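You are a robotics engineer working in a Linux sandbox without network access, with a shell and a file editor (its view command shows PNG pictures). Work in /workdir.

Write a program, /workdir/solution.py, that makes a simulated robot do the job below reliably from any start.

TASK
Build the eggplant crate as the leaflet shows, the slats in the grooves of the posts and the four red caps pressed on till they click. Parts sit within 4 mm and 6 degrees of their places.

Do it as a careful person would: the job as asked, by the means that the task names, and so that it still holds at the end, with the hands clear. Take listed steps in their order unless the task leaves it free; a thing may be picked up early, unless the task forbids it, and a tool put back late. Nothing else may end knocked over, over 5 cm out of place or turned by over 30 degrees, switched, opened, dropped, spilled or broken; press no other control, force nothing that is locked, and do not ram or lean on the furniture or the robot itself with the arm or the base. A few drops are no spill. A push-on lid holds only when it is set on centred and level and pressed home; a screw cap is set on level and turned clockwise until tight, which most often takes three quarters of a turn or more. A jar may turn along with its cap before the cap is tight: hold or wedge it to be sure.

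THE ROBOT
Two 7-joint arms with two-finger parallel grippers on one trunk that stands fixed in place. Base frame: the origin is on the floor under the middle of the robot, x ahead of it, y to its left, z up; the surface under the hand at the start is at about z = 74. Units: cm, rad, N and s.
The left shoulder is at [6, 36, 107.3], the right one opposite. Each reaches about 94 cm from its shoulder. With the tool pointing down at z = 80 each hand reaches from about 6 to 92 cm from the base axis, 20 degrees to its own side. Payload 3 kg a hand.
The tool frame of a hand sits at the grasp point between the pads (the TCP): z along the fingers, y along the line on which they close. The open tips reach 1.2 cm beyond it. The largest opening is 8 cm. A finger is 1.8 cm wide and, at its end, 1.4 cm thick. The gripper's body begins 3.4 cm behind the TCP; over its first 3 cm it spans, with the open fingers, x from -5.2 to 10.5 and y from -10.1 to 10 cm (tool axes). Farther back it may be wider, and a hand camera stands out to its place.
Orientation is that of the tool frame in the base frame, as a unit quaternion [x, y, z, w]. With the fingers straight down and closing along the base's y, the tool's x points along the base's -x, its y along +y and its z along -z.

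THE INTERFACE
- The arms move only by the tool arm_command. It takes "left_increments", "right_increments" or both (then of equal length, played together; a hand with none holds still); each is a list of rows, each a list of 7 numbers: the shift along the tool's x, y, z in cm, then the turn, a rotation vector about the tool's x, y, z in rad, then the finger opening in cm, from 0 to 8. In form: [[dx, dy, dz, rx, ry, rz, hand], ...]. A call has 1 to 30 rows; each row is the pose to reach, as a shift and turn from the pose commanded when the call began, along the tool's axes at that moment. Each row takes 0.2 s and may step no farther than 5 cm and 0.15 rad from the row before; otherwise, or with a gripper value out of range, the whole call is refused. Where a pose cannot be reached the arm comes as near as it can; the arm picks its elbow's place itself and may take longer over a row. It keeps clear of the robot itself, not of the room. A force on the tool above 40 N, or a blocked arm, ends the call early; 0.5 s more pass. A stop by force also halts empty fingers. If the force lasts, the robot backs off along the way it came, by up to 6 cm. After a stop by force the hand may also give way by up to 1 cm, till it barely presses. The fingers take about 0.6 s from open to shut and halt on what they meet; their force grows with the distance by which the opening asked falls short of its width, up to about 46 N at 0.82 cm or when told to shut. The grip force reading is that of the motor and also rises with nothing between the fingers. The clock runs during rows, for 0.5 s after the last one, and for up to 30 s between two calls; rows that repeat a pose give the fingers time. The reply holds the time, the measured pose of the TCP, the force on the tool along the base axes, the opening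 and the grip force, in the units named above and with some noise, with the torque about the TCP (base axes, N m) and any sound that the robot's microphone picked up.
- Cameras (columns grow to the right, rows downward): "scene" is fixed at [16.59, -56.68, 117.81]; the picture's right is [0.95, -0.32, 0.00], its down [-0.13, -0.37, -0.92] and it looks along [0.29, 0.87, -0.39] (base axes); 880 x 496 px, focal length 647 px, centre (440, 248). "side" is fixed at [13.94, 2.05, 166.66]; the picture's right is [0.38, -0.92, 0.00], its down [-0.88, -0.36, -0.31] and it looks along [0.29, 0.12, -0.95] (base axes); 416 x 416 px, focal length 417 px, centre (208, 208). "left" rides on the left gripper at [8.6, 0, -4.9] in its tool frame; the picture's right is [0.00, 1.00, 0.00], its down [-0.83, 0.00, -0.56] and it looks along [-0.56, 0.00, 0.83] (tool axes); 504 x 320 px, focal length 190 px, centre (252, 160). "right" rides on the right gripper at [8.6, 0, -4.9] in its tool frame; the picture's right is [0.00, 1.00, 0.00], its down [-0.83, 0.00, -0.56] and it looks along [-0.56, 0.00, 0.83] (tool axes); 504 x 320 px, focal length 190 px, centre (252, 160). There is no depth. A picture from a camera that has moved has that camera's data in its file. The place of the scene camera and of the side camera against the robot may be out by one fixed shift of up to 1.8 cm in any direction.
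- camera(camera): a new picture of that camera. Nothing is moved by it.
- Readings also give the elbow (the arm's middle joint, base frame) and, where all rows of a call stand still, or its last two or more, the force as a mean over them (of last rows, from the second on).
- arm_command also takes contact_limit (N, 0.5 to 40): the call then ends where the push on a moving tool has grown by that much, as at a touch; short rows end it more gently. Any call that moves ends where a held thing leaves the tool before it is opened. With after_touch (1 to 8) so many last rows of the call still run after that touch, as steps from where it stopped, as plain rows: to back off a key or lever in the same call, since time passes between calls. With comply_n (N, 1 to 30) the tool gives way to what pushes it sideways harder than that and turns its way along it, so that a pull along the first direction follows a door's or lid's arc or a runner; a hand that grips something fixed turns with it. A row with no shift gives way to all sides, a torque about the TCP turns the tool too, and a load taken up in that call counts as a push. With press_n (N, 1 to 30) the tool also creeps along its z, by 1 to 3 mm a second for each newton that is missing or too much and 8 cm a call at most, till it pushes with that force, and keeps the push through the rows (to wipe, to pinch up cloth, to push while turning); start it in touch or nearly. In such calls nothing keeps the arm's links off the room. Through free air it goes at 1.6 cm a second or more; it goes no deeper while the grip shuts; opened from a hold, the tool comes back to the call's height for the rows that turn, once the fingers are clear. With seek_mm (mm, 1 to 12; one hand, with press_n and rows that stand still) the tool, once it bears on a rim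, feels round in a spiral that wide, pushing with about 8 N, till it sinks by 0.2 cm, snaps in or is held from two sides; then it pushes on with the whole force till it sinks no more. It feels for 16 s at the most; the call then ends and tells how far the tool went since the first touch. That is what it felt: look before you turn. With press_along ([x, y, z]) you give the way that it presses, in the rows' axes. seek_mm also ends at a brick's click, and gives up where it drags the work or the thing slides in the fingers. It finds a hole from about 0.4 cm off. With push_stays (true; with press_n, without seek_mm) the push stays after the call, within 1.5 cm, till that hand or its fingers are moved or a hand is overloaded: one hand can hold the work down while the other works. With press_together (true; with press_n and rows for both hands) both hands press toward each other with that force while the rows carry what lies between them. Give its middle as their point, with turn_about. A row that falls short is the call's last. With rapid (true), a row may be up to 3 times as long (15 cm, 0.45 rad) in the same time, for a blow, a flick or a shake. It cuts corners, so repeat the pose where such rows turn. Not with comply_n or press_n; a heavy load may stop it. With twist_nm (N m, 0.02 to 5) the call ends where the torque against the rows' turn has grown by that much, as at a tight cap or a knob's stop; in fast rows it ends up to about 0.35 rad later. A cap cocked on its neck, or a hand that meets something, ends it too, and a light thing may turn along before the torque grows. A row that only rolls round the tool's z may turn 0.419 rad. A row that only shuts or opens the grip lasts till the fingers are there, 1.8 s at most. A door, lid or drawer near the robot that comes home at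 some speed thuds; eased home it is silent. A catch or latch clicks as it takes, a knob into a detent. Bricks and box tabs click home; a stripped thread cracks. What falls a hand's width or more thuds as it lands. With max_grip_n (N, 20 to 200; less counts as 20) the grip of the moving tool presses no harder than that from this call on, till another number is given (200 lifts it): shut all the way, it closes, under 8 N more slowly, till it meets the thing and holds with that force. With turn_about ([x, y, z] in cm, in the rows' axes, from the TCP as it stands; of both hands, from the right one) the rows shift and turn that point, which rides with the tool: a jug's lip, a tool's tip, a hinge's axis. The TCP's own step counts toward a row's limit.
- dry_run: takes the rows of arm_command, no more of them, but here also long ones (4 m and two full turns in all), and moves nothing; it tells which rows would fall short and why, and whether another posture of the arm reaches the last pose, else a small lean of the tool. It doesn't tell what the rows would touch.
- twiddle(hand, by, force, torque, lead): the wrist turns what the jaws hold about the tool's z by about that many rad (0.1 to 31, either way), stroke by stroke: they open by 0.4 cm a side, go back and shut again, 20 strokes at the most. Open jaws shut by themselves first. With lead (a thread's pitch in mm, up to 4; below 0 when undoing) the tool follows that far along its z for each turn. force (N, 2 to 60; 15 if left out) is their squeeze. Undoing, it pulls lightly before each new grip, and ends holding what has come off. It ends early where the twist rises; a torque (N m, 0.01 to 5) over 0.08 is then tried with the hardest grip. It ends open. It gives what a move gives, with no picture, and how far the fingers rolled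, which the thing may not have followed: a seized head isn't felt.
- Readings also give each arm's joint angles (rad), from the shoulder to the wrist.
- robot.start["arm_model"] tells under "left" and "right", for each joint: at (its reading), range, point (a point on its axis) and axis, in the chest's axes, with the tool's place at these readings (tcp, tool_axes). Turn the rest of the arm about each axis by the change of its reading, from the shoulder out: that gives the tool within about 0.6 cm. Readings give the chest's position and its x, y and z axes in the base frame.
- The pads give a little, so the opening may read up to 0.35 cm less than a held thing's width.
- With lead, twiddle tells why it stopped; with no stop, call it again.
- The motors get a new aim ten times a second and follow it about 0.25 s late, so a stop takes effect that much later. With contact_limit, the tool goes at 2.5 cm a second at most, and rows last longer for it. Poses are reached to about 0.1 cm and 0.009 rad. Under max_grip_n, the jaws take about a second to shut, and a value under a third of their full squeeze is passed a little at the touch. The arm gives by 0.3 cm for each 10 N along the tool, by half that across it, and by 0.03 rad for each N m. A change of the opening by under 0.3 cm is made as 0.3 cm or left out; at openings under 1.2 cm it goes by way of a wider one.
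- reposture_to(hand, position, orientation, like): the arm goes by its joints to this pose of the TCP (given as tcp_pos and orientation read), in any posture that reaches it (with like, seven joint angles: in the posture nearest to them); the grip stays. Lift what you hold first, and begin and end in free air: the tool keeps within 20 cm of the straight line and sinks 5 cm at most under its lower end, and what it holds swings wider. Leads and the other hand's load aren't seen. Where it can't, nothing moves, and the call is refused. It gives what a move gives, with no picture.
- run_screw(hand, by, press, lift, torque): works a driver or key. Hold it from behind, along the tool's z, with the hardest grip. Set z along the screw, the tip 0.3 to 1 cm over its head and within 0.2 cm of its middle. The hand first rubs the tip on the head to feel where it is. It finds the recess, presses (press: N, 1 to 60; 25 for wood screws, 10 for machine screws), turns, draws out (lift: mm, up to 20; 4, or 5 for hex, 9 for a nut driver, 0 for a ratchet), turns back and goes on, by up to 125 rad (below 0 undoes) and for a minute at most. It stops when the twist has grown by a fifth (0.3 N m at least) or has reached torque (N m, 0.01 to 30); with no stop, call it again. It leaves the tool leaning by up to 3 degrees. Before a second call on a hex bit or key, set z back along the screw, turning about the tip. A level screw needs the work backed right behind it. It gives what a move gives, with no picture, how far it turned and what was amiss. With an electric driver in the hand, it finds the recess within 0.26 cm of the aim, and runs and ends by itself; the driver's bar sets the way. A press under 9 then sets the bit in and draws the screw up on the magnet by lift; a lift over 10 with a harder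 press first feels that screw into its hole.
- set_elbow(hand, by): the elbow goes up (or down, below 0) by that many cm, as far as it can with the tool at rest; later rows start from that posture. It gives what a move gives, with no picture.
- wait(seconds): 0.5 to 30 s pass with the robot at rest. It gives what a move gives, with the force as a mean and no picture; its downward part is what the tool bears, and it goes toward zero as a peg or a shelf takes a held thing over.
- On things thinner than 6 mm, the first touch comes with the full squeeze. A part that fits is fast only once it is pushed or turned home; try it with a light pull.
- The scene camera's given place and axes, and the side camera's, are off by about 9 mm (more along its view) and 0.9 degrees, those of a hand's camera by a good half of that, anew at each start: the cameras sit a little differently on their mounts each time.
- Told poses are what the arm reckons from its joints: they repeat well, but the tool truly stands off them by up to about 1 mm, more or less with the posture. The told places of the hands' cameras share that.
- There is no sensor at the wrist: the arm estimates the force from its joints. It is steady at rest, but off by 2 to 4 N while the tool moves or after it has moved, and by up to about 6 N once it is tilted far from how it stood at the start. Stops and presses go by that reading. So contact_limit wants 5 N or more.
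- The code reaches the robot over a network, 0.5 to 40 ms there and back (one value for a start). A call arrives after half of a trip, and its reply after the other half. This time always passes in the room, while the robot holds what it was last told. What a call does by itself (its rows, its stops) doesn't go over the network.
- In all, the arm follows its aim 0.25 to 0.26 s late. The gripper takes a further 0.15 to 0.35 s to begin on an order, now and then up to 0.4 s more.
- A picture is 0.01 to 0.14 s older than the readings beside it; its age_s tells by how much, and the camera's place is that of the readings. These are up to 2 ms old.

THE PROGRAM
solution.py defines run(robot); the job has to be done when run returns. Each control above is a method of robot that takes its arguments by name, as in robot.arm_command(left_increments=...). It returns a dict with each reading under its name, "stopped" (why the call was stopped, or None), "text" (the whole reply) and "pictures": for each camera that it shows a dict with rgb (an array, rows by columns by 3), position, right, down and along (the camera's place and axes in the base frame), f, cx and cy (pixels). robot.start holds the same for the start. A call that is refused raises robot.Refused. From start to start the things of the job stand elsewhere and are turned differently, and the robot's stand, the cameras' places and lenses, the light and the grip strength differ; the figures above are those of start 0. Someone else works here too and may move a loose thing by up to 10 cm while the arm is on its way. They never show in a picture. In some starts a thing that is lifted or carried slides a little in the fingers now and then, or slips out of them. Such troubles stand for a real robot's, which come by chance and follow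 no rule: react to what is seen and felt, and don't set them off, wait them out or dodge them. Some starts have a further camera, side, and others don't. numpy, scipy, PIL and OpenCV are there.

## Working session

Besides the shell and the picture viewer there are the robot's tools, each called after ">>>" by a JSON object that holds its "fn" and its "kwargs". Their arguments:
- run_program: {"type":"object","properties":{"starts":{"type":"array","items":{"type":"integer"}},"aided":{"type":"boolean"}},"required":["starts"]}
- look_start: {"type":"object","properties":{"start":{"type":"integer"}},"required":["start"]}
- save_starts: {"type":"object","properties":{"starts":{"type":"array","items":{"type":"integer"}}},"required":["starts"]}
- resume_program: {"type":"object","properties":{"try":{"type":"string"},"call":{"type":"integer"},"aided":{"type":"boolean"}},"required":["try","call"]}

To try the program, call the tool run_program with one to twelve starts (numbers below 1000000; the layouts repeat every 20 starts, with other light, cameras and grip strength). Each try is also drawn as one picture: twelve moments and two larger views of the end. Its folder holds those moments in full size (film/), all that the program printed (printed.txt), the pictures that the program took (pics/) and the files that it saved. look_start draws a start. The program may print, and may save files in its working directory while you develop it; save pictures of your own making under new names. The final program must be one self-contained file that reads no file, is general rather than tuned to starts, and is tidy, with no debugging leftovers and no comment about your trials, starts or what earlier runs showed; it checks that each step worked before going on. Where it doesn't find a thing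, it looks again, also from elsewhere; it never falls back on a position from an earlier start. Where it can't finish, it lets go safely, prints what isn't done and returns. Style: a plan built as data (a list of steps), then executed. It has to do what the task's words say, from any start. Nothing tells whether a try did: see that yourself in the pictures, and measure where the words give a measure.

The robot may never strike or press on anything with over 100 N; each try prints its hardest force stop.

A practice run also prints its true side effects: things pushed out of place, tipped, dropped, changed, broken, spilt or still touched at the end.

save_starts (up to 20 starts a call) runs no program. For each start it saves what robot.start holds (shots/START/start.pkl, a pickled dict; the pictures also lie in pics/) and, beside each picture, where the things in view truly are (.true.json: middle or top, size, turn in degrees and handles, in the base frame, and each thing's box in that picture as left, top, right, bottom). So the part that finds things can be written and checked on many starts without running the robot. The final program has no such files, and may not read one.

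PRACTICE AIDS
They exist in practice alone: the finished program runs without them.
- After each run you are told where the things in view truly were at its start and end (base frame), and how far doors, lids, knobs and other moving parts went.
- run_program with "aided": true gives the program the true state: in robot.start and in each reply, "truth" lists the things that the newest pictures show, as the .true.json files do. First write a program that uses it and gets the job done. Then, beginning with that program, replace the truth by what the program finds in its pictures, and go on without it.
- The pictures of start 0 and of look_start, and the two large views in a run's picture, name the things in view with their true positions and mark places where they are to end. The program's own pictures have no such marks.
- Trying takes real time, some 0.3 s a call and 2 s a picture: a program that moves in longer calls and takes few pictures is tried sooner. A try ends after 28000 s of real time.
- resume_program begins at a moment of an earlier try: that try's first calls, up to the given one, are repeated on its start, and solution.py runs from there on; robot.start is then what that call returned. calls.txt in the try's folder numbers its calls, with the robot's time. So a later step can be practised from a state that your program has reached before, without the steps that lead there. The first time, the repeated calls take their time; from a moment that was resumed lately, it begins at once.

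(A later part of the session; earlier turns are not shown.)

```bash
cd /workdir && cat parts/f_plan.py
```

```text
# ------------------------------------------------------------------ grips

def tightness(relief, points):
    """0 with room all round the points, more as it gets tight, infinite without room."""
    gap = relief.wall_gap(points)
    for cost, margin in ((0, 0.875), (1, 0.5), (3, 0.25)):
        if gap > margin and relief.rise(points, margin) < -0.2:
            return cost
    return np.inf


def strain(arm, pose, *heights):
    """What speaks against the arm's going to the pose and to these heights over it."""
    lean = 180 - lean_of(pose)
    ease = min(arm.ease(raised(pose, height)) for height in (0, *heights)) if lean < 92 else 0
    return 3 * (1 - ease) + 0.08 * max(lean - 35, 0) if ease > 0.1 else np.inf


class Grip:
    """A way to take a thing. tool: the tool's pose in its frame; nudge: how the shutting fingers turn it first.

    A grip that isn't firm may leave the thing at any angle in the fingers. A shallow one needs the tips right down on what it lies on."""

    def __init__(self, tool, nudge, width, opening, cost, firm=True, shallow=False):
        self.tool, self.approach, self.width, self.opening = tool, nudge @ tool, width, round(opening, 1)
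        self.cost, self.firm, self.shallow = cost, firm, shallow


def grips_from_above(width, opening, top, bite, along=(0,), across=(0,), yaws=(0, 180), pitches=range(-30, 31, 5), nudges=()):
    """Grips whose tips go as far as bite under the top. A nudge is (axis, degrees, extra opening)."""
    grips = []
    for x, y, yaw, pitch, (axis, angle, extra) in itertools.product(along, across, yaws, pitches, [('x', 0, 0), *nudges]):
        tips = 1.2 * np.cos(np.radians(pitch)) + 0.9 * abs(np.sin(np.radians(pitch)))
        cost = 0.25 * np.hypot(x, y) + 0.04 * abs(pitch - 5) + 4 * extra
        grips.append(Grip(tool_pose(x, y, top - bite + tips, yaw, pitch), turn(axis, angle), width, opening + extra, cost))
    return sorted(grips, key=lambda grip: grip.cost)


def rack_grips(length, count):
    """Grips on the teeth beside a rack's slots."""
    across = [y + aside for y in rack_slots(count - 1) for aside in (0, -0.5, 0.5)] + [side * (RACK_PITCH * count / 2 + 0.3) for side in SIGNS]
    return grips_from_above(1.0, 3.0, 2.07, 1.0, (0.8 - length / 2, length / 2 - 0.8), across, (90, 270), range(-30, 31, 10))


LEANS = [('x', 5, 0.3), ('x', -5, 0.3)]

# The grips for things that stand as they should.
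GRIPS = {
    'post': grips_from_above(2.4, 4.0, POST_HEIGHT, 2.6, yaws=QUARTERS),
    'long slat': grips_from_above(0.7, 1.9, SLAT_HEIGHT - 0.5, 1.8, (0, -2, 2, -4, 4, -6, 6), nudges=LEANS),
    'short slat': grips_from_above(0.7, 1.9, SLAT_HEIGHT - 0.5, 1.8, (0, -1, 1, -2, 2, -2.5, 2.5, -3, 3), nudges=LEANS),
    'divider': grips_from_above(0.7, 2.4, DIVIDER_HEIGHT, 2.0, (0, -2, 2)),
    'cap': grips_from_above(3.1, 4.6, CAP_HEIGHT, 1.3, yaws=QUARTERS, pitches=range(-30, 46, 5), nudges=[('z', 8, 0.3), ('z', -8, 0.3)]),
    'long rack': rack_grips(LONG, 4),
    'short rack': rack_grips(SHORT, 5),
}


class Pinch:
    """Two opposite faces of a part, round a point between them. The fingers set them square if they are off by less than give."""

    def __init__(self, kind, axis, width, point, give=-1):
        self.axis, self.width, self.point, self.give = np.eye(3)[axis], width, np.array(point, float), give
        grid = np.mgrid[-2.45:2.5:0.1, -2.45:2.5:0.1].reshape(2, -1).T @ np.delete(np.eye(3), axis, 0) + point
        self.faces = [face[SHAPES[kind].depth(face) > 0] for face in (grid + side * (width / 2 - 0.1) * self.axis for side in SIGNS)]

    def area(self, tool):
        """How much of the faces, in square cm, the pads of a tool at this pose would cover."""
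        seen = [apply(inv(tool), face) for face in self.faces]
        return 0.01 * min(((abs(face[:, 0]) < 0.9) & (abs(face[:, 2] - 0.3) < 0.9)).sum() for face in seen)


def slat_pinches(kind, length):
    places = np.linspace(1.1 - length / 2, length / 2 - 1.1, int(length / 1.6))
    return [Pinch(kind, 1, 0.7, (x, 0, SLAT_HEIGHT / 2), 22) for x in places] + \
           [Pinch(kind, 2, 3.4 if abs(x) < length / 2 - 2.4 else SLAT_HEIGHT, (x, 0, SLAT_HEIGHT / 2)) for x in places]


PINCHES = {
    'post': [Pinch('post', axis, 2.4, (0, 0, z), 9) for axis in (0, 1) for z in (1.0, 3.0, 5.0, 7.0, 8.6)],
    'long slat': slat_pinches('long slat', LONG),
    'short slat': slat_pinches('short slat', SHORT),
    'divider': [Pinch('divider', 1, 0.7, (x, 0, z), 22) for x in (-4.4, -2, 0, 2, 4.4) for z in (1.2, 4.1, 7.0)],
    'cap': [Pinch('cap', axis, 3.1, (0, 0, z), 9) for axis in (0, 1) for z in (0.2, 0.8, 1.45)] + [Pinch('cap', 2, CAP_HEIGHT, (0, 0, 0.78))],
}


def loose_grips(part, relief):
    """The grips that there is room for on a part that lies any way up. The relief includes the part."""
    grips, skews = [], (0, -8, 8, -25, 25, 45) if part.kind == 'cap' else (0, -8, 8)
    for pinch, side in itertools.product(PINCHES[part.kind], SIGNS):
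        point, axis = apply(part.pose, pinch.point), part.pose[:3, :3] @ pinch.axis * side
        slope, yaw = np.degrees(np.arcsin(axis[2].clip(-1, 1))), np.degrees(np.arctan2(-axis[0], axis[1]))
        rolls = {round(slope - np.clip(slope, -less, less)) for less in (0, 8, 20, 50)}
        for roll, skew, pitch in itertools.product([roll for roll in rolls if abs(roll) < 35], skews, range(-60, 61, 10)):
            axes = turn('z', yaw + skew) @ turn('x', roll) @ turn('y', pitch) @ frame(DOWN)
            off = np.degrees(np.arccos(min(axes[:3, 1] @ axis, 1)))
            way = unit(UP - axes[2, 1] * axes[:3, 1])
            for extra in (1.3, 2.2, 3.2)[:1 + int(off > 5) + int(off > 15)] if off < 52 else ():
                opening = round(pinch.width + extra, 1)
                rise = max(relief.rise(apply(shift(*point) @ axes, hand_skin(opening)), 0.25) + 0.22, 0)
                approach = inv(part.pose) @ shift(*(point + way * rise / way[2])) @ axes
                area = pinch.area(approach) if rise < 3.5 else 0
                if area > 0.25:
                    firm, middle = off <= pinch.give and area > 0.8, shift(*pinch.point)
                    squaring = unit(np.cross(pinch.axis * side, approach[:3, 1])) * np.radians(off) * (off < 40 or pinch.width < 1)
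                    nudge = middle @ twist(np.r_[0, 0, 0, squaring]) @ inv(middle)
                    cost = 0.2 * np.linalg.norm(point - part.middle) + 0.03 * abs(pitch) + 0.08 * (off + abs(roll)) + 3 * max(1.8 - area, 0)
                    grips.append(Grip(inv(nudge) @ approach, nudge, pinch.width, opening, cost, firm, rise > 0 and area < 1.2))
                    break
    return sorted(grips, key=lambda grip: grip.cost)


def righted(pose, most=7):
    """The pose of a slat that has tipped in its slot, turned back so far that it can't jam there."""
    roll = np.degrees(np.arcsin(pose[2, 1]))
    return pose @ shift(z=0.9) @ turn('x', np.clip(roll, -most, most) - roll) @ shift(z=-0.9)


def lying(part):
    """The part as it would lie flat on the bare table."""
    axes = part.pose[:3, {'post': [0, 1], 'cap': [0, 1, 2]}.get(part.kind, [1])].T
    axis = max([*axes, *-axes], key=lambda axis: axis[2])
    pose = twist(np.r_[part.middle, unit(np.cross(axis, UP)) * np.arccos(min(axis[2], 1))]) @ shift(*-part.middle) @ part.pose
    return Thing(part.kind, shift(z=TABLE - apply(pose, part.shape.corners)[:, 2].min()) @ pose)


def heading(part):
    """The way that a part's length runs over the table, in degrees."""
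    x, y, _ = part.pose[:3, np.ptp(part.shape.corners, axis=0).argmax()]
    return np.degrees(np.arctan2(y, x))


def touches(part, alone):
    """Tool poses that set the fingertips on top of a part, the best first. alone: the part's own relief."""
    long_way = np.eye(3)[np.ptp(part.shape.corners, axis=0).argmax()] * (part.shape.radius - 2.6)
    steep = itertools.product((0,), (0, 20, -20, 40), (0, -0.8, 0.8), range(0, 360, 30))
    slanting = itertools.product((0, 20, -20), (50, -40), (0,), range(0, 360, 10))
    for roll, pitch, along, yaw in itertools.chain(steep, slanting):
        spot = apply(part.pose, part.shape.middle + along * long_way) * (1, 1, 0)
        tips = tool_pose(*spot[:2], alone.rise(spot[None], 1.5), heading(part) + yaw, pitch, roll)
        yield tips @ shift(0.9 * np.sign(pitch), 1.4 * np.sign(roll), -1.2)


def shortest_way(yaw, passable, arrived, step=1.5, most=24):
    """The fewest level shifts, on a grid turned by yaw, that lead over passable ones to one that has arrived."""
    axes, ways, queue = step * turn('z', yaw)[:2, :2], {(0, 0): []}, [(0, 0)]
    for cell in queue:
        if len(ways[cell]) > 1 and arrived(*axes @ cell):
            return ways[cell]
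        for move in sorted(itertools.product((-1, 0, 1), repeat=2), key=lambda move: np.hypot(*move)):
            near = cell[0] + move[0], cell[1] + move[1]
            if near not in ways and len(ways[cell]) < most:
                ways[near] = ways[cell] + [shift(*axes @ near)]
                queue += [near] * bool(passable(*axes @ near))
    return None


# ------------------------------------------------------------------ places for parts

class Seat:
    """The place of a part on a base: the floor, a rack or, with None, the table. entry: how far over it the part first meets that."""

    def __init__(self, name, kind, pose, entry, base='floor', posts=(), may_fall=0.0, turns=None, cost=0.0):
        self.name, self.kind, self.pose, self.entry, self.base = name, kind, pose, entry, base
        self.posts, self.may_fall, self.turns, self.cost = posts, may_fall, turns or ALIKE[kind], cost
        self.stances = [np.eye(4)] + TIPPED * (base in ('long rack', 'short rack'))

    def ways_in(self, pose, tool):
        """Ways for the tool, from just over the seat at this pose till the part is caught in it; tool: its pose at the very end.

        A slat goes between the posts one end first, and leans on that post while the other end follows."""
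        if len(self.posts) < 2:
            return [[raised(tool, self.entry + 0.25), raised(tool, max(self.entry - 0.6, 0))]]
        tilt = np.degrees(0.9 / np.ptp(SHAPES[self.kind].corners[:, 0]))
        stops = (-0.2, 0.75, tilt), (-0.2, 0, tilt), (0.2, 0, tilt), (0.2, -0.9, tilt), (0, -1.4, 0)
        return [[pose @ shift(end * x, 0, self.entry + z) @ turn('y', end * angle) @ inv(pose) @ tool for x, z, angle in stops] for end in SIGNS]

    def release(self, relief, tool, opening):
        """What speaks against letting go with the tool at this pose, and how much higher it must stay for want of room."""
        best = (np.inf, self.may_fall)
        for height in np.arange(0, self.may_fall + 0.01, 0.4):
            if 2 * height < best[0]:
                cost = tightness(relief, apply(raised(tool, height), hand_skin(round(opening, 1)))) + 2 * height
                best = (cost, height) if cost < best[0] else best
        return best


VICE = frame(np.array([(0, 0, 1), (1, 0, 0), (0, 1, 0)]).T, (47, 2, 99))


class Vice(Seat):
    """The right hand, held level and rolled by some degrees, as a place for a slat: it takes the slat's end, to turn it on edge."""

    def __init__(self, kind, roll):
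        self.tool, corners = VICE @ turn('z', roll), SHAPES[kind].corners
        pose = self.tool @ turn('y', -90) @ shift(corners[:, 0].max() - 1.0, 0, -corners[:, 2].max() / 2)
        super().__init__('right hand', kind, pose, 0, None, cost=3)
        self.hand = cKDTree(apply(self.tool, hand_skin(2.6)))

    def release(self, relief, tool, opening):
        gap = self.hand.query(apply(tool, hand_skin(round(opening, 1))[::3]), distance_upper_bound=3)[0].min()
        return (max(3 - gap, 0) + 0.06 * (180 - lean_of(tool)) if gap > 0.9 else np.inf), 0.0


def rack_seats(kind):
    entry, turns = (TENON, turns_of(kind, QUARTERS)) if kind == 'post' else (1.3, None)
    return [Seat('rack', kind, place, entry, rack, turns=turns, cost=2)
            for rack, held in RACKS.items() if kind in dict(held) for _, place in held]


def table_seats(kind, spot):
    """Ways to lay a part down at a spot on the table, the more costly the farther it then is from standing as it should."""
    shape, seats = SHAPES[kind], []
    lies = {'post': [(90, 15)], 'cap': [(0, 6), (90, 16), (180, 31)]}.get(kind, [(0, 10), (90, 25)])
    for (tilt, cost), yaw in itertools.product(lies, range(0, 360, 30)):
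        pose = turn('z', yaw) @ turn('y' if kind in ('post', 'cap') else 'x', tilt) @ shift(*-shape.middle)
        pose = shift(*spot, TABLE - apply(pose, shape.corners)[:, 2].min()) @ pose
        seats.append(Seat('table', kind, pose, 0.5, None, may_fall=0.8, turns=turns_of(kind, QUARTERS) if kind == 'post' else None, cost=cost))
    return seats


def post_seat(a, b):
    yaw = {(-1, -1): 0, (1, -1): 90, (1, 1): 180, (-1, 1): -90}[a, b]
    return Seat(('post', a, b), 'post', upright(a * CORNER[0], b * CORNER[1], DECK, yaw), TENON)


def slat_seat(length, side, ring):
    kind, z = length + ' slat', ring * SLAT_HEIGHT
    pose = upright(0, side * CORNER[1], DECK + z) if length == 'long' else upright(side * CORNER[0], 0, DECK + z, 90)
    posts = [('post', end, side) if length == 'long' else ('post', side, end) for end in SIGNS]
    return Seat((kind, side, ring), kind, pose, POST_HEIGHT - z, posts=posts, may_fall=4.0 if ring == 0 else 0.0)


def cap_seat(a, b):
    pose = shift(a * CORNER[0], b * CORNER[1], DECK + POST_HEIGHT - CAP_DEPTH)
    return Seat(('cap', a, b), 'cap', pose, CAP_DEPTH, posts=[('post', a, b)])


# ------------------------------------------------------------------ the plan

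CORNERS = list(itertools.product(SIGNS, SIGNS))

PLAN = [
    ('survey',),
    *(('fit_part', post_seat(*corner)) for corner in CORNERS),
    *(('fit_part', slat_seat(length, side, ring)) for ring in (0, 1) for length in ('long', 'short') for side in SIGNS),
    ('fit_part', Seat(('divider',), 'divider', upright(0, 0, DECK, 90), POST_HEIGHT)),
    ('restore_racks',),
    *(('fit_part', cap_seat(*corner)) for corner in CORNERS),
    ('restore_racks',),
    ('clear_hands',),
]

SEATS = [step[1] for step in PLAN if step[0] == 'fit_part']
MAX_MISHAPS = 10                        # in a row, without a further part set in
```

```bash
cd /workdir && sed -n 1,450p parts/g_job.py
```

```text
# ------------------------------------------------------------------ knowing what is where

IN_RACK = (0.2, 0.2, 0.03, 0.02, 0.02, 0.05)
IN_SOCKET = (0.06, 0.06, 0.01, 0.005, 0.005, 0.04)
AS_GRIPPED = (0.5, 0.05, 0.5, 0.005, 0.012, 0.01)
IN_HAND = (0.5, 0.05, 0.5, 0.005, 0.1, 0.01)
IN_HAND_ROUGHLY = (0.5, 0.2, 0.5, 0.2, 0.1, 0.1)
ON_TABLE = (1.0, 1.0, 0.02, 0.005, 0.005, 0.2)
LOOSE = (0.5, 0.5, 0.5, 0.15, 0.15, 0.15)
FREE = (0.3, 0.3, 0.3, 0.05, 0.05, 0.05)
STILL = (0.1, 0.1, 0.1, 0.01, 0.01, 0.01)

PARKED = tool_pose(42, -42, 106, 50, -10)
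HIGH_UP = [tool_pose(44, 18, 110, 0, 20), tool_pose(60, 18, 110, 0, 15)]
HOVER = 2.2                             # a load is measured this far over where it first meets its seat
ALL_ROUND = ((0, 10), (65, 20), (-60, 5), (-120, 10), (-180, 25))


class Scene:
    """The two arms, and what they have seen."""

    def __init__(self, robot):
        self.wall = np.array([0, 1.0, 52.0])        # its normal, and how far it is from the origin
        self.left, self.right = Arm(robot, 'left', self.wall), Arm(robot, 'right', self.wall)
        self.left.other, self.right.other = self.right, self.left
        self.fixtures = {}          # floor, racks and leaflet by kind
        self.parts = []
        self.base = {}              # part -> the floor or rack that it stands in
        self.homes = {}             # slat rack -> where it stood at first
        self.seated = {}            # seat's name -> part
        self.edge = 45.0            # the x at which the table begins
        self.asides = itertools.cycle((0, -1, 1))       # a look that is repeated is taken from elsewhere
        self.level = TABLE          # the height that the hands keep above, higher while parts may lie anywhere
        self.surveyed = False
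        self.unsure = False         # whether things may have moved since they were last looked at

    def things(self, without=()):
        return [thing for thing in [*self.fixtures.values(), *self.parts] if thing not in without]

    def relief(self, *without):
        vice = [self.right.hand] if self.right.load else []
        return Relief(self.things((*without, self.left.load)) + vice, self.wall, self.level)

    def with_contents(self, thing):
        return [thing] + [part for part in self.parts if self.base.get(part) is thing]

    def with_riders(self, rack):
        """A rack with all that stands in it or lies on it."""
        half, loose = rack.shape.corners[:, :2].max(0), [part for part in self.parts if part not in self.base and part is not self.right.load]
        return self.with_contents(rack) + [part for part in loose if (abs(apply(inv(rack.pose), part.middle)[:2]) < half).all()]

    def missing(self):
        return [kind for kind, (count, _) in KIT.items() for _ in range(count - sum(part.kind == kind for part in self.parts))]

    def in_crate(self, part):
        return (abs(apply(inv(self.fixtures['floor'].pose) @ part.pose, part.shape.points)[:, :2]) < (10.7, 7.4)).all(1).any()

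    def on_table(self, points):
        """Whether something with these points lies safely on the free part of the table."""
        return points[:, 0].mean() > self.edge + 3 and 0 < (self.wall[2] - points[:, :2] @ self.wall[:2]).min() < WORK_WIDTH

    def astray(self, part):
        """Whether a part is anywhere but in a rack, in its seat or, if it is a cap, upright beside the crate."""
        return part not in self.base and (part.kind != 'cap' or lean_of(part.pose) > 10 or self.in_crate(part))

    def seat_pose(self, seat):
        """Where the seat is now: slats and caps go by the posts as these truly stand."""
        pose = self.fixtures[seat.base].pose @ seat.pose if seat.base else seat.pose
        posts = [self.seated[name].pose for name in seat.posts if name in self.seated]
        if len(posts) == 1 and seat.kind == 'cap':
            return posts[0] @ shift(z=POST_HEIGHT - CAP_DEPTH)
        if len(posts) == 2:
            a, b = (apply(inv(pose) @ post, (0, 0, POST_HEIGHT)) for post in posts)
            return pose @ upright(*(a + b)[:2] / 2, 0, np.degrees(np.arctan((b - a)[1] / (b - a)[0])))
        return pose

    def upon(self, seat):
        """The filled seats whose parts are held by the part in this seat, or lie on it."""
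        later = [other for other in SEATS[SEATS.index(seat) + 1:] if other.name in self.seated and other.posts]
        return [other for other in later if seat.name in other.posts or set(other.posts) <= set(seat.posts)]

    def pinned(self, part):
        """Whether a part can't have left its seat: it is a cap that has clicked, or another part keeps it there."""
        return any(self.seated.get(seat.name) is part and (part.kind == 'cap' or self.upon(seat)) for seat in SEATS)

    def sits_in(self, part, seat):
        middle = shift(*part.shape.middle)
        gaps = [apart(self.seat_pose(seat) @ stance @ twirl @ middle, part.pose @ middle) for stance in seat.stances for twirl in seat.turns]
        return part.kind == seat.kind and any(distance < 0.35 and angle < 5.5 for distance, angle in gaps)

    # ---- looking

    def view_of(self, arm, point, distance, yaw, pitch):
        """A picture of the point from about this far and this way round, or None if the hand can't get there."""
        relief, axes = self.relief(), tool_pose(0, 0, 0, yaw, pitch)
        goal = shift(*(point - apply(axes @ MOUNT, (0, 0, distance)))) @ axes
        hand, inward = arm.outline(8), unit(np.array([50, 20 * arm.sign]) - goal[:2, 3])
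        for way in range(0, 15, 2):
            pose = shift(*way * inward) @ goal
            pose = raised(pose, max(relief.rise(apply(pose, hand), 2.5) + 2.5, 0))
            if arm.ease(pose) > 0.2 and relief.wall_gap(apply(pose, hand)) > 2.5 and arm.get_to(pose, relief, 8):
                return arm.look()
        return None

    def views_of(self, arm, point, distance, angles=ALL_ROUND, aside=0):
        return [view for view in [self.view_of(arm, point, distance, yaw + 20 * aside, pitch) for yaw, pitch in angles] if view]

    def watch(self):
        """Brings the right hand's camera to where it sees the left hand's load from the side."""
        arm, relief, load = self.right, self.relief(), self.left.load
        options = []
        for yaw, distance in itertools.product(range(0, 111, 10), (22, 25, 28, 31, 35)):
            axes = tool_pose(0, 0, 0, yaw, -35)
            pose = shift(*(load.middle - 1.5 * UP - apply(axes @ MOUNT, (0, 0, distance)))) @ axes
            options.append((distance / (abs(axes[:3, 0] @ self.left.pose[:3, 1]) + 0.3) + 0.05 * abs(yaw - 70), pose))
        with suppress(Trouble):
            for _, pose in sorted(options, key=lambda option: option[0]) if not arm.load else ():
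                roomy = arm.ease(pose) > 0.2 and relief.rise(apply(pose, arm.outline(8)), 1.5) < -2
                if roomy and arm.gap_to_other([raised(pose, z) for z in (0, 5, 10)], 8) > 3 and arm.get_to(pose, relief, 8, berth=2.5):
                    return

    def best_of(self, views, things, poses, play, reaches=(3, 2), far=0, pivot=None):
        """Fits things as one body, starting with the first at each of the poses; keeps the fit that the views bear out best."""
        pivot = shift(*things[0].shape.middle * (play in (LOOSE, FREE, STILL))) if pivot is None else pivot
        group, tried = Group(things, play, things[0].pose @ pivot), []
        for pose in poses:
            group.move_to(pose @ pivot)
            group.origin = group.pivot
            fit(views, [group], self.things(), reaches, far=far)
            share, length = support(views, things, self.things(), creases=True)
            share *= play != LOOSE or things[0].kind not in KIT or self.could_lie(things[0])
            tried.append(((share - 0.6) * length if share > 0.6 else share - 1, share, group.pivot))
        _, share, pose = max(tried, key=lambda result: result[0])
        group.move_to(pose)
        return share

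    def refine(self, views, part):
        """Measures a part in its rack; a post may face any of four ways."""
        turns = QUARTERS if part.kind == 'post' else (0,)
        return self.best_of(views, [part], [part.pose @ turn('z', angle) for angle in turns], IN_RACK)

    def locate(self, views, fixture):
        """Measures the floor or a rack with what stands in it, and tries round about if it isn't where it was thought to be."""
        things, pose = self.with_contents(fixture), fixture.pose
        share = self.best_of(views, things, [pose], STANDING, (4, 4, 3, 2), 8)
        for enough, steps in ((0.68, (0, -1.5, 1.5)), (0.45, range(-9, 10, 3))):
            if share < enough:
                poses = [shift(x, y) @ pose @ turn('z', yaw) for x in steps for y in steps for yaw in (0, -8, 8)]
                share = self.best_of(views, things, [fixture.pose] + poses, STANDING, (4, 3, 2), 12)

    def locate_leaflet(self, views):
        """Measures the leaflet, whose printed frame and long lower edge are easily mistaken."""
        leaflet = self.fixtures['leaflet']
        for across, along, yaws in (((0,), range(-18, 19, 2), (0,)), ((0, -0.8, 0.8), (0, -0.8, 0.8), (0, -2.5, 2.5))):
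            poses = [leaflet.pose @ shift(x, y) @ turn('z', yaw) for x in across for y in along for yaw in yaws]
            share = self.best_of(views, [leaflet], poses, STANDING, (6, 4, 3, 2))
        if share < 0.55:
            raise Trouble('the leaflet cannot be made out')

    def track(self, views, fixture):
        things = self.with_contents(fixture)
        fit(views, [Group(things, STANDING)], self.things(), (4, 3, 2), far=8)
        if support(views, things, self.things())[0] < 0.5:
            self.locate(views, fixture)
        if support(views, things, self.things())[0] < 0.5:
            raise Trouble(f'the {fixture.kind} is not where it was')

    def stands_flat(self, fixture):
        """Whether a look shows that the floor or a rack still stands on the table."""
        things, before = self.with_contents(fixture), fixture.pose
        share = self.best_of([self.left.look()], things, [before], LOOSE, (6, 4, 3, 2), 10)
        risen = apply(fixture.pose, fixture.shape.corners)[:, 2].max() - apply(before, fixture.shape.corners)[:, 2].max()
        Group(things, RIGID).move_to(before)
        return share > 0.55 and risen < 0.8

    def side_view(self, fixture):
        """A picture from the right hand, with its camera's place set by the fixture."""
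        view = self.right.look()
        view.lens = copy.copy(view.lens)
        fit([view], [Group(self.with_contents(fixture), RIGID)], self.things(), (4, 3, 2), view.lens, 6)
        return view

    def measure_load(self, own, side, firm):
        """Measures how the load sits in the fingers, from the hand's own view and from the side."""
        arm = self.left
        part, pivot, play = arm.load, inv(arm.hold), IN_HAND if firm else IN_HAND_ROUGHLY
        if self.best_of([own, side], [part], [part.pose], AS_GRIPPED if firm else play, (3, 2), 0, pivot) < 0.8:
            slides = [turn(axis, angle) for axis in ('y' if firm else 'xy') for angle in (0, *range(-51, 52, 6))]
            slides += [shift(x, 0, z) for x in (-0.6, 0, 0.6) for z in (-0.6, 0, 0.6)]
            first = part.pose
            self.best_of([own, side], [part], [own.tool @ slide @ arm.hold for slide in slides], play, (4, 3, 2), 8, pivot)
            self.best_of([own, side], [part], [first, part.pose], AS_GRIPPED if firm else play, (3, 2), 0, pivot)
        arm.hold = inv(own.tool) @ part.pose

    # ---- the first look round

    def survey(self):
        if self.surveyed:
            return
        self.right.go(PARKED)
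        self.right.trail, self.parts, self.base, views, aside = [], [], {}, [], next(self.asides)
        for pose in HIGH_UP:
            self.left.go(shift(y=7 * aside) @ pose, opening=8)
            views.append(self.left.look())
        balance(views)
        likely = self.find_fixtures(views)
        floor = self.fixtures['floor']
        views += self.views_of(self.left, floor.pose[:3, 3], 22, ((0, 0), (70, 25), (-90, 0), (-180, 25), (-135, 0), (-45, 30)))
        for kind in RACKS:
            views += self.views_of(self.left, self.fixtures[kind].pose[:3, 3], 24, [(-20, 15)])
        if calibrate(views, [Group([floor], STANDING)], self.things()) < 0.7:
            raise Trouble('the floor cannot be made out')
        for kind in RACKS:
            rack, *parts = self.with_contents(self.fixtures[kind])
            self.best_of(views, [rack, *parts], likely[kind], STANDING, (4, 4, 3, 2), 8)
            self.locate(views, rack)
            if np.mean([self.refine(views, part) for part in parts]) < 0.7:
                raise Trouble(f'the {kind} cannot be made out')
        self.locate_leaflet(views)
        overhead = Overhead(views)
        self.wall[:], self.edge = overhead.wall(self.fixtures['long rack'].pose[1, 3] + 5), overhead.near_edge()
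        self.homes = {self.fixtures[kind]: self.fixtures[kind].pose for kind in ('long rack', 'short rack')}
        for cap in self.unknown_caps(views):
            self.settle(views, cap)
            self.parts.append(cap)
        self.calibrate_right()
        self.surveyed = True

    def calibrate_right(self):
        rack = self.fixtures['short rack']
        self.left.travel(tool_pose(42, 34, 104), self.relief())
        views = self.views_of(self.right, rack.pose[:3, 3], 24, ((0, 0), (130, 20), (70, -20)))
        groups = [Group(self.with_contents(self.fixtures[kind]), RIGID) for kind in ('short rack', 'floor')]
        calibrate(views, groups, self.things())
        self.right.retrace()

    def find_fixtures(self, views):
        """Finds floor, racks and leaflet roughly. Gives for each the likeliest poses."""
        overhead, likely = Overhead(views), {}
        free = np.ones(overhead.grid.shape[:2], bool)
        for kind, look in LOOKS.items():
            allowed = free
            if kind == 'leaflet':
                way = overhead.grid - self.fixtures['floor'].pose[:2, 3]
                allowed = (way[..., 0] > 5) & (way[..., 0] < 35) & (abs(way[..., 1]) < 25)
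            likely[kind] = [pose for _, pose in overhead.search(look, allowed)]
            pose = likely[kind][0]
            self.fixtures[kind] = Thing(kind, pose)
            free = free & (np.linalg.norm(overhead.grid - pose[:2, 3], axis=2) > 10)
            for held, place in RACKS.get(kind, []):
                self.parts.append(Thing(held, pose @ place))
                self.base[self.parts[-1]] = self.fixtures[kind]
        self.wall[:] = overhead.wall(self.fixtures['long rack'].pose[1, 3] + 5)
        return likely

    def unknown_caps(self, views):
        """Finds by their colour the caps, other than those known, that stand on the table or on the plate of the posts' rack."""
        leaflet = self.fixtures['leaflet']
        for view in views:
            _, _, stats, centres = cv2.connectedComponentsWithStats((colours(view)['red'] > 0.5).astype(np.uint8))
            for area, centre in zip(stats[1:, cv2.CC_STAT_AREA], centres[1:]):
                spot = view.on_level(centre, TABLE + 1.2)
                size = area * (apply(inv(view.pose), spot)[2] / view.focal) ** 2
                caps = [part for part in self.parts if part.kind == 'cap']
                known = view.covered(spot[None], [leaflet, *caps])[0] or any(np.linalg.norm(cap.middle - spot) < 2.6 for cap in caps)
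                cap, poses = Thing('cap', np.eye(4)), [upright(*spot[:2], TABLE + 0.1, yaw) for yaw in (0, 30, 60)]
                if 4 < size < 30 and not known and self.best_of(views, [cap], poses, LOOSE, (8, 6, 4, 3, 2)) > 0.55:
                    yield cap

    def settle(self, views, cap):
        """Sets a cap that stands nearly upright level on what is under it, unless the views speak against that."""
        if lean_of(cap.pose) < 12:
            leaning, share = cap.pose, support(views, [cap], self.things(), creases=True)[0]
            under = Relief(self.things([cap]), self.wall).rise(np.array([[*cap.pose[:2, 3], 0]]), 0)
            if self.best_of(views, [cap], [upright(*cap.pose[:2, 3], under, yaw_of(cap.pose))], STANDING) < share - 0.06 and lean_of(leaning) > 5:
                cap.pose = leaning

    # ---- looking again after a mishap

    def take_stock(self):
        """Checks that all is still where it was, and finds again what isn't."""
        arm, spot, aside = self.left, np.r_[self.left.pose[:2, 3], TABLE + 2], next(self.asides) if self.missing() else 0
        arm.go(raised(arm.aim, np.clip(104 - arm.aim[2, 3], 0, 6)), 1.5)
        self.right.retrace()
        self.level = TABLE + 14
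        views = self.views_of(arm, spot, 26)
        for pose in HIGH_UP[:0 if self.right.load else 2]:
            arm.travel(pose, self.relief(), 8)
            views.append(arm.look())
        self.drop_absent(views)
        for fixture in [None, *(self.fixtures[kind] for kind in ('floor', *RACKS))]:
            if self.missing():
                more = self.views_of(arm, fixture.middle, 28, aside=aside) if fixture else []
                self.search(more + views[-2:] if more else views)
        self.level, found = TABLE, len(self.parts)
        for part in [part for part in self.parts if part not in self.base and part is not self.right.load]:
            if self.astray(part):
                self.inspect(part)
        self.unsure = len(self.parts) < found

    def still_there(self, views, part):
        """How well the views bear out that a part is where it was."""
        before, middle = part.pose, shift(*part.shape.middle)
        leans = (0, -10, 10) if self.base.get(part) in self.homes else (0,)
        share = self.best_of(views, [part], [before @ turn('x', lean) for lean in leans], FREE)
        distance, angle = apart(before @ middle, part.pose @ middle)
        part.pose = before
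        return share * (distance < 0.35 and angle < 6 and not (part.kind == 'cap' and is_reversed(views, part, self.things())))

    def drop_absent(self, views):
        """Measures floor and racks anew, and forgets the parts that aren't where they were."""
        for kind in ('floor', *RACKS):
            self.locate(views, self.fixtures[kind])
        near_crate = []
        for part in sorted(self.parts, key=lambda part: -part.pose[2, 3]):
            if part is self.right.load or self.pinned(part):
                continue
            share, enough = self.still_there(views, part), 0.62
            if part in self.seated.values() and share < 0.7:
                near_crate = near_crate or self.views_of(self.left, self.fixtures['floor'].middle + 3 * UP, 25)
                share, enough = self.still_there(near_crate or views, part), 0.55
            if share < enough:
                self.forget(part)

    def note_seated(self, views, part, seat):
        self.base[part], in_crate = self.fixtures[seat.base], seat in SEATS
        if in_crate:
            self.seated[seat.name] = part
        pose = min((self.seat_pose(seat) @ twirl for twirl in seat.turns), key=lambda pose: apart(pose, part.pose)[1])
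        poses = [pose] if part.kind == 'post' else [self.seat_pose(seat) @ stance for stance in seat.stances]
        self.best_of(views, [part], poses, IN_SOCKET if in_crate else IN_RACK)

    def note_loose(self, part):
        self.base.pop(part, None)
        self.seated = {name: other for name, other in self.seated.items() if other is not part}

    def forget(self, part):
        self.parts.remove(part)
        self.note_loose(part)

    def search(self, views):
        """Searches the views for the missing parts; if there are several, each once more with the others in their places."""
        wanted = [Thing(kind, np.eye(4)) for kind in self.missing()]
        for part in wanted * min(len(wanted), 2):
            poses = [part.pose] if part in self.parts else []
            self.parts = [other for other in self.parts if other is not part]
            poses += self.vacancies(part) + poses_along(edge_cloud(views, self.things(), KIT[part.kind][1]), part.kind, self.things())
            poses += [cap.pose for cap in self.unknown_caps(views)] if part.kind == 'cap' else []
            if poses and self.best_of(views, [part], poses, LOOSE, (4, 3, 2, 2)) > 0.55 and self.orient(views, part) > 0.68:
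                self.parts.append(part)
                if part.kind == 'cap':
                    self.settle(views, part)

    def vacancies(self, part, within=np.inf):
        """The poses of the empty seats in the crate that the part could be in, as far as they are this near to it."""
        seats = [seat for seat in SEATS if seat.kind == part.kind and seat.name not in self.seated and set(seat.posts) <= set(self.seated)]
        return [pose for pose in map(self.seat_pose, seats) if np.linalg.norm(apply(pose, part.shape.middle) - part.middle) < within
                and overlap(part.shape, pose, self.things([part])) < 0.4]

    def orient(self, views, part):
        """Tries the ways in which a part could lie that look nearly the same. Gives how well the views bear it out."""
        share = self.best_of(views, [part], [part.pose @ twirl for twirl in MISTAKABLE[part.kind]], LOOSE, (3, 3, 2))
        if part.kind == 'cap' and is_reversed(views, part, self.things()):
            self.best_of(views, [part], [part.pose @ turns_of('cap', (0,), (180,))[0]], FREE)
        return share

    def could_lie(self, part):
        """Whether a part rests on something other than the leaflet, and doesn't reach into anything."""
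        gap = -depth_in(self.things([part, self.fixtures['leaflet']]), apply(part.pose, part.shape.points)).max()
        return gap < 1.0 and overlap(part.shape, part.pose, self.things([part])) < 0.4

    def inspect(self, part):
        """Measures a stray part from near by; it may turn out to have fallen into a seat."""
        views = self.views_of(self.left, part.middle, 19)
        self.best_of(views, [part], [part.pose] + self.vacancies(part, 2), LOOSE, (4, 3, 2), 6)
        if self.orient(views, part) < 0.62:
            self.forget(part)
            return
        for seat in SEATS + rack_seats(part.kind):
            if part.kind != 'cap' and seat.name not in self.seated and self.sits_in(part, seat):
                self.note_seated(views, part, seat)


# ------------------------------------------------------------------ the job

Choice = namedtuple('Choice', 'cost part grip seat twirl', defaults=(np.inf, None, None, None, None))


class Job(Scene):
    def __init__(self, robot):
        super().__init__(robot)
        self.misses = []            # tool poses at which taking or setting has failed of late
        self.firm = True            # whether the left hand's load sits square in the fingers

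    # ---- choosing

    def failed_before(self, tool):
        """What speaks against a tool pose at or near which things have failed; after twice it isn't tried again."""
        times = sum(np.exp(-distance / 3 - angle / 15) for distance, angle in (apart(tool, T) for T in self.misses))
        return 8 * times if times < 1.5 else np.inf

    def destination(self, part, grip, seats, relief, limit=np.inf):
        """The best of the seats for a part that is held in this way."""
        best, yaw, corners = Choice(limit), coordinates(part.pose @ grip.tool)[3], hand_shape(round(grip.width + 1.2, 1)).corners
        for seat in [seat for seat in seats if seat.cost < limit and (grip.firm or not seat.base)]:
            pose = self.seat_pose(seat)
            for twirl in seat.turns:
                put = pose @ twirl @ grip.tool
                possible = seat.cost < best.cost and (corners @ put[2, :3]).min() + put[2, 3] + seat.may_fall > TABLE + 0.2
                cost = seat.cost + strain(self.left, put, seat.entry + HOVER) + self.failed_before(put) if possible else np.inf
                if cost < best.cost:
                    cost += abs(wrap(coordinates(put)[3] - yaw)) / 180 + seat.release(relief, put, grip.width + 1.2)[0]
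                if cost < best.cost:
                    best = Choice(cost, part, grip, seat, twirl)
        return best

    def choose(self, parts, seats, any_grip=False):
        """The best way to take one of the parts and bring it to one of the seats."""
        best = Choice()
        for part in parts:
            relief = self.relief(part)
            burden = 10 * relief.buries(part)
            for grip in loose_grips(part, self.relief()) if any_grip else GRIPS[part.kind]:
                if burden + grip.cost >= best.cost:
                    break
                take = part.pose @ grip.approach
                cost, held = burden + grip.cost + tightness(relief, apply(take, hand_skin(grip.opening))), take @ inv(grip.tool)
                if part in self.base and lean_of(held) > 7.5:
                    cost += tightness(relief, apply(righted(held) @ grip.tool, hand_skin(grip.width))) / 3 if lean_of(held) < 13 else np.inf
                if cost < best.cost and part.shape.depth(apply(grip.tool, BODY_SKIN)).max() < -0.4:
                    cost += strain(self.left, take, 7, 14) + self.failed_before(take)
                    choice = self.destination(part, grip, seats, relief, best.cost - cost) if cost < best.cost else Choice()
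                    if choice.part:
                        best = choice._replace(cost=cost + choice.cost)
        return best

    def spare_seats(self, part):
        """Where a part can be put for the time being."""
        relief, seats = self.relief(part), []
        for seat in rack_seats(part.kind):
            points = apply(self.seat_pose(seat), part.shape.points)
            if self.relief(part, self.fixtures[seat.base]).rise(points, 0.5) < 0 and not (part in self.base and self.sits_in(part, seat)):
                seats.append(seat)
        if part.kind in ('long slat', 'short slat', 'divider') and not self.right.load:
            seats += [Vice(part.kind, roll) for roll in (-90, -60, -120, -30)]
        for spot in relief.free_spots(part.shape.radius + 0.5, self.edge):
            for seat in table_seats(part.kind, spot):
                if part.kind == 'post':
```

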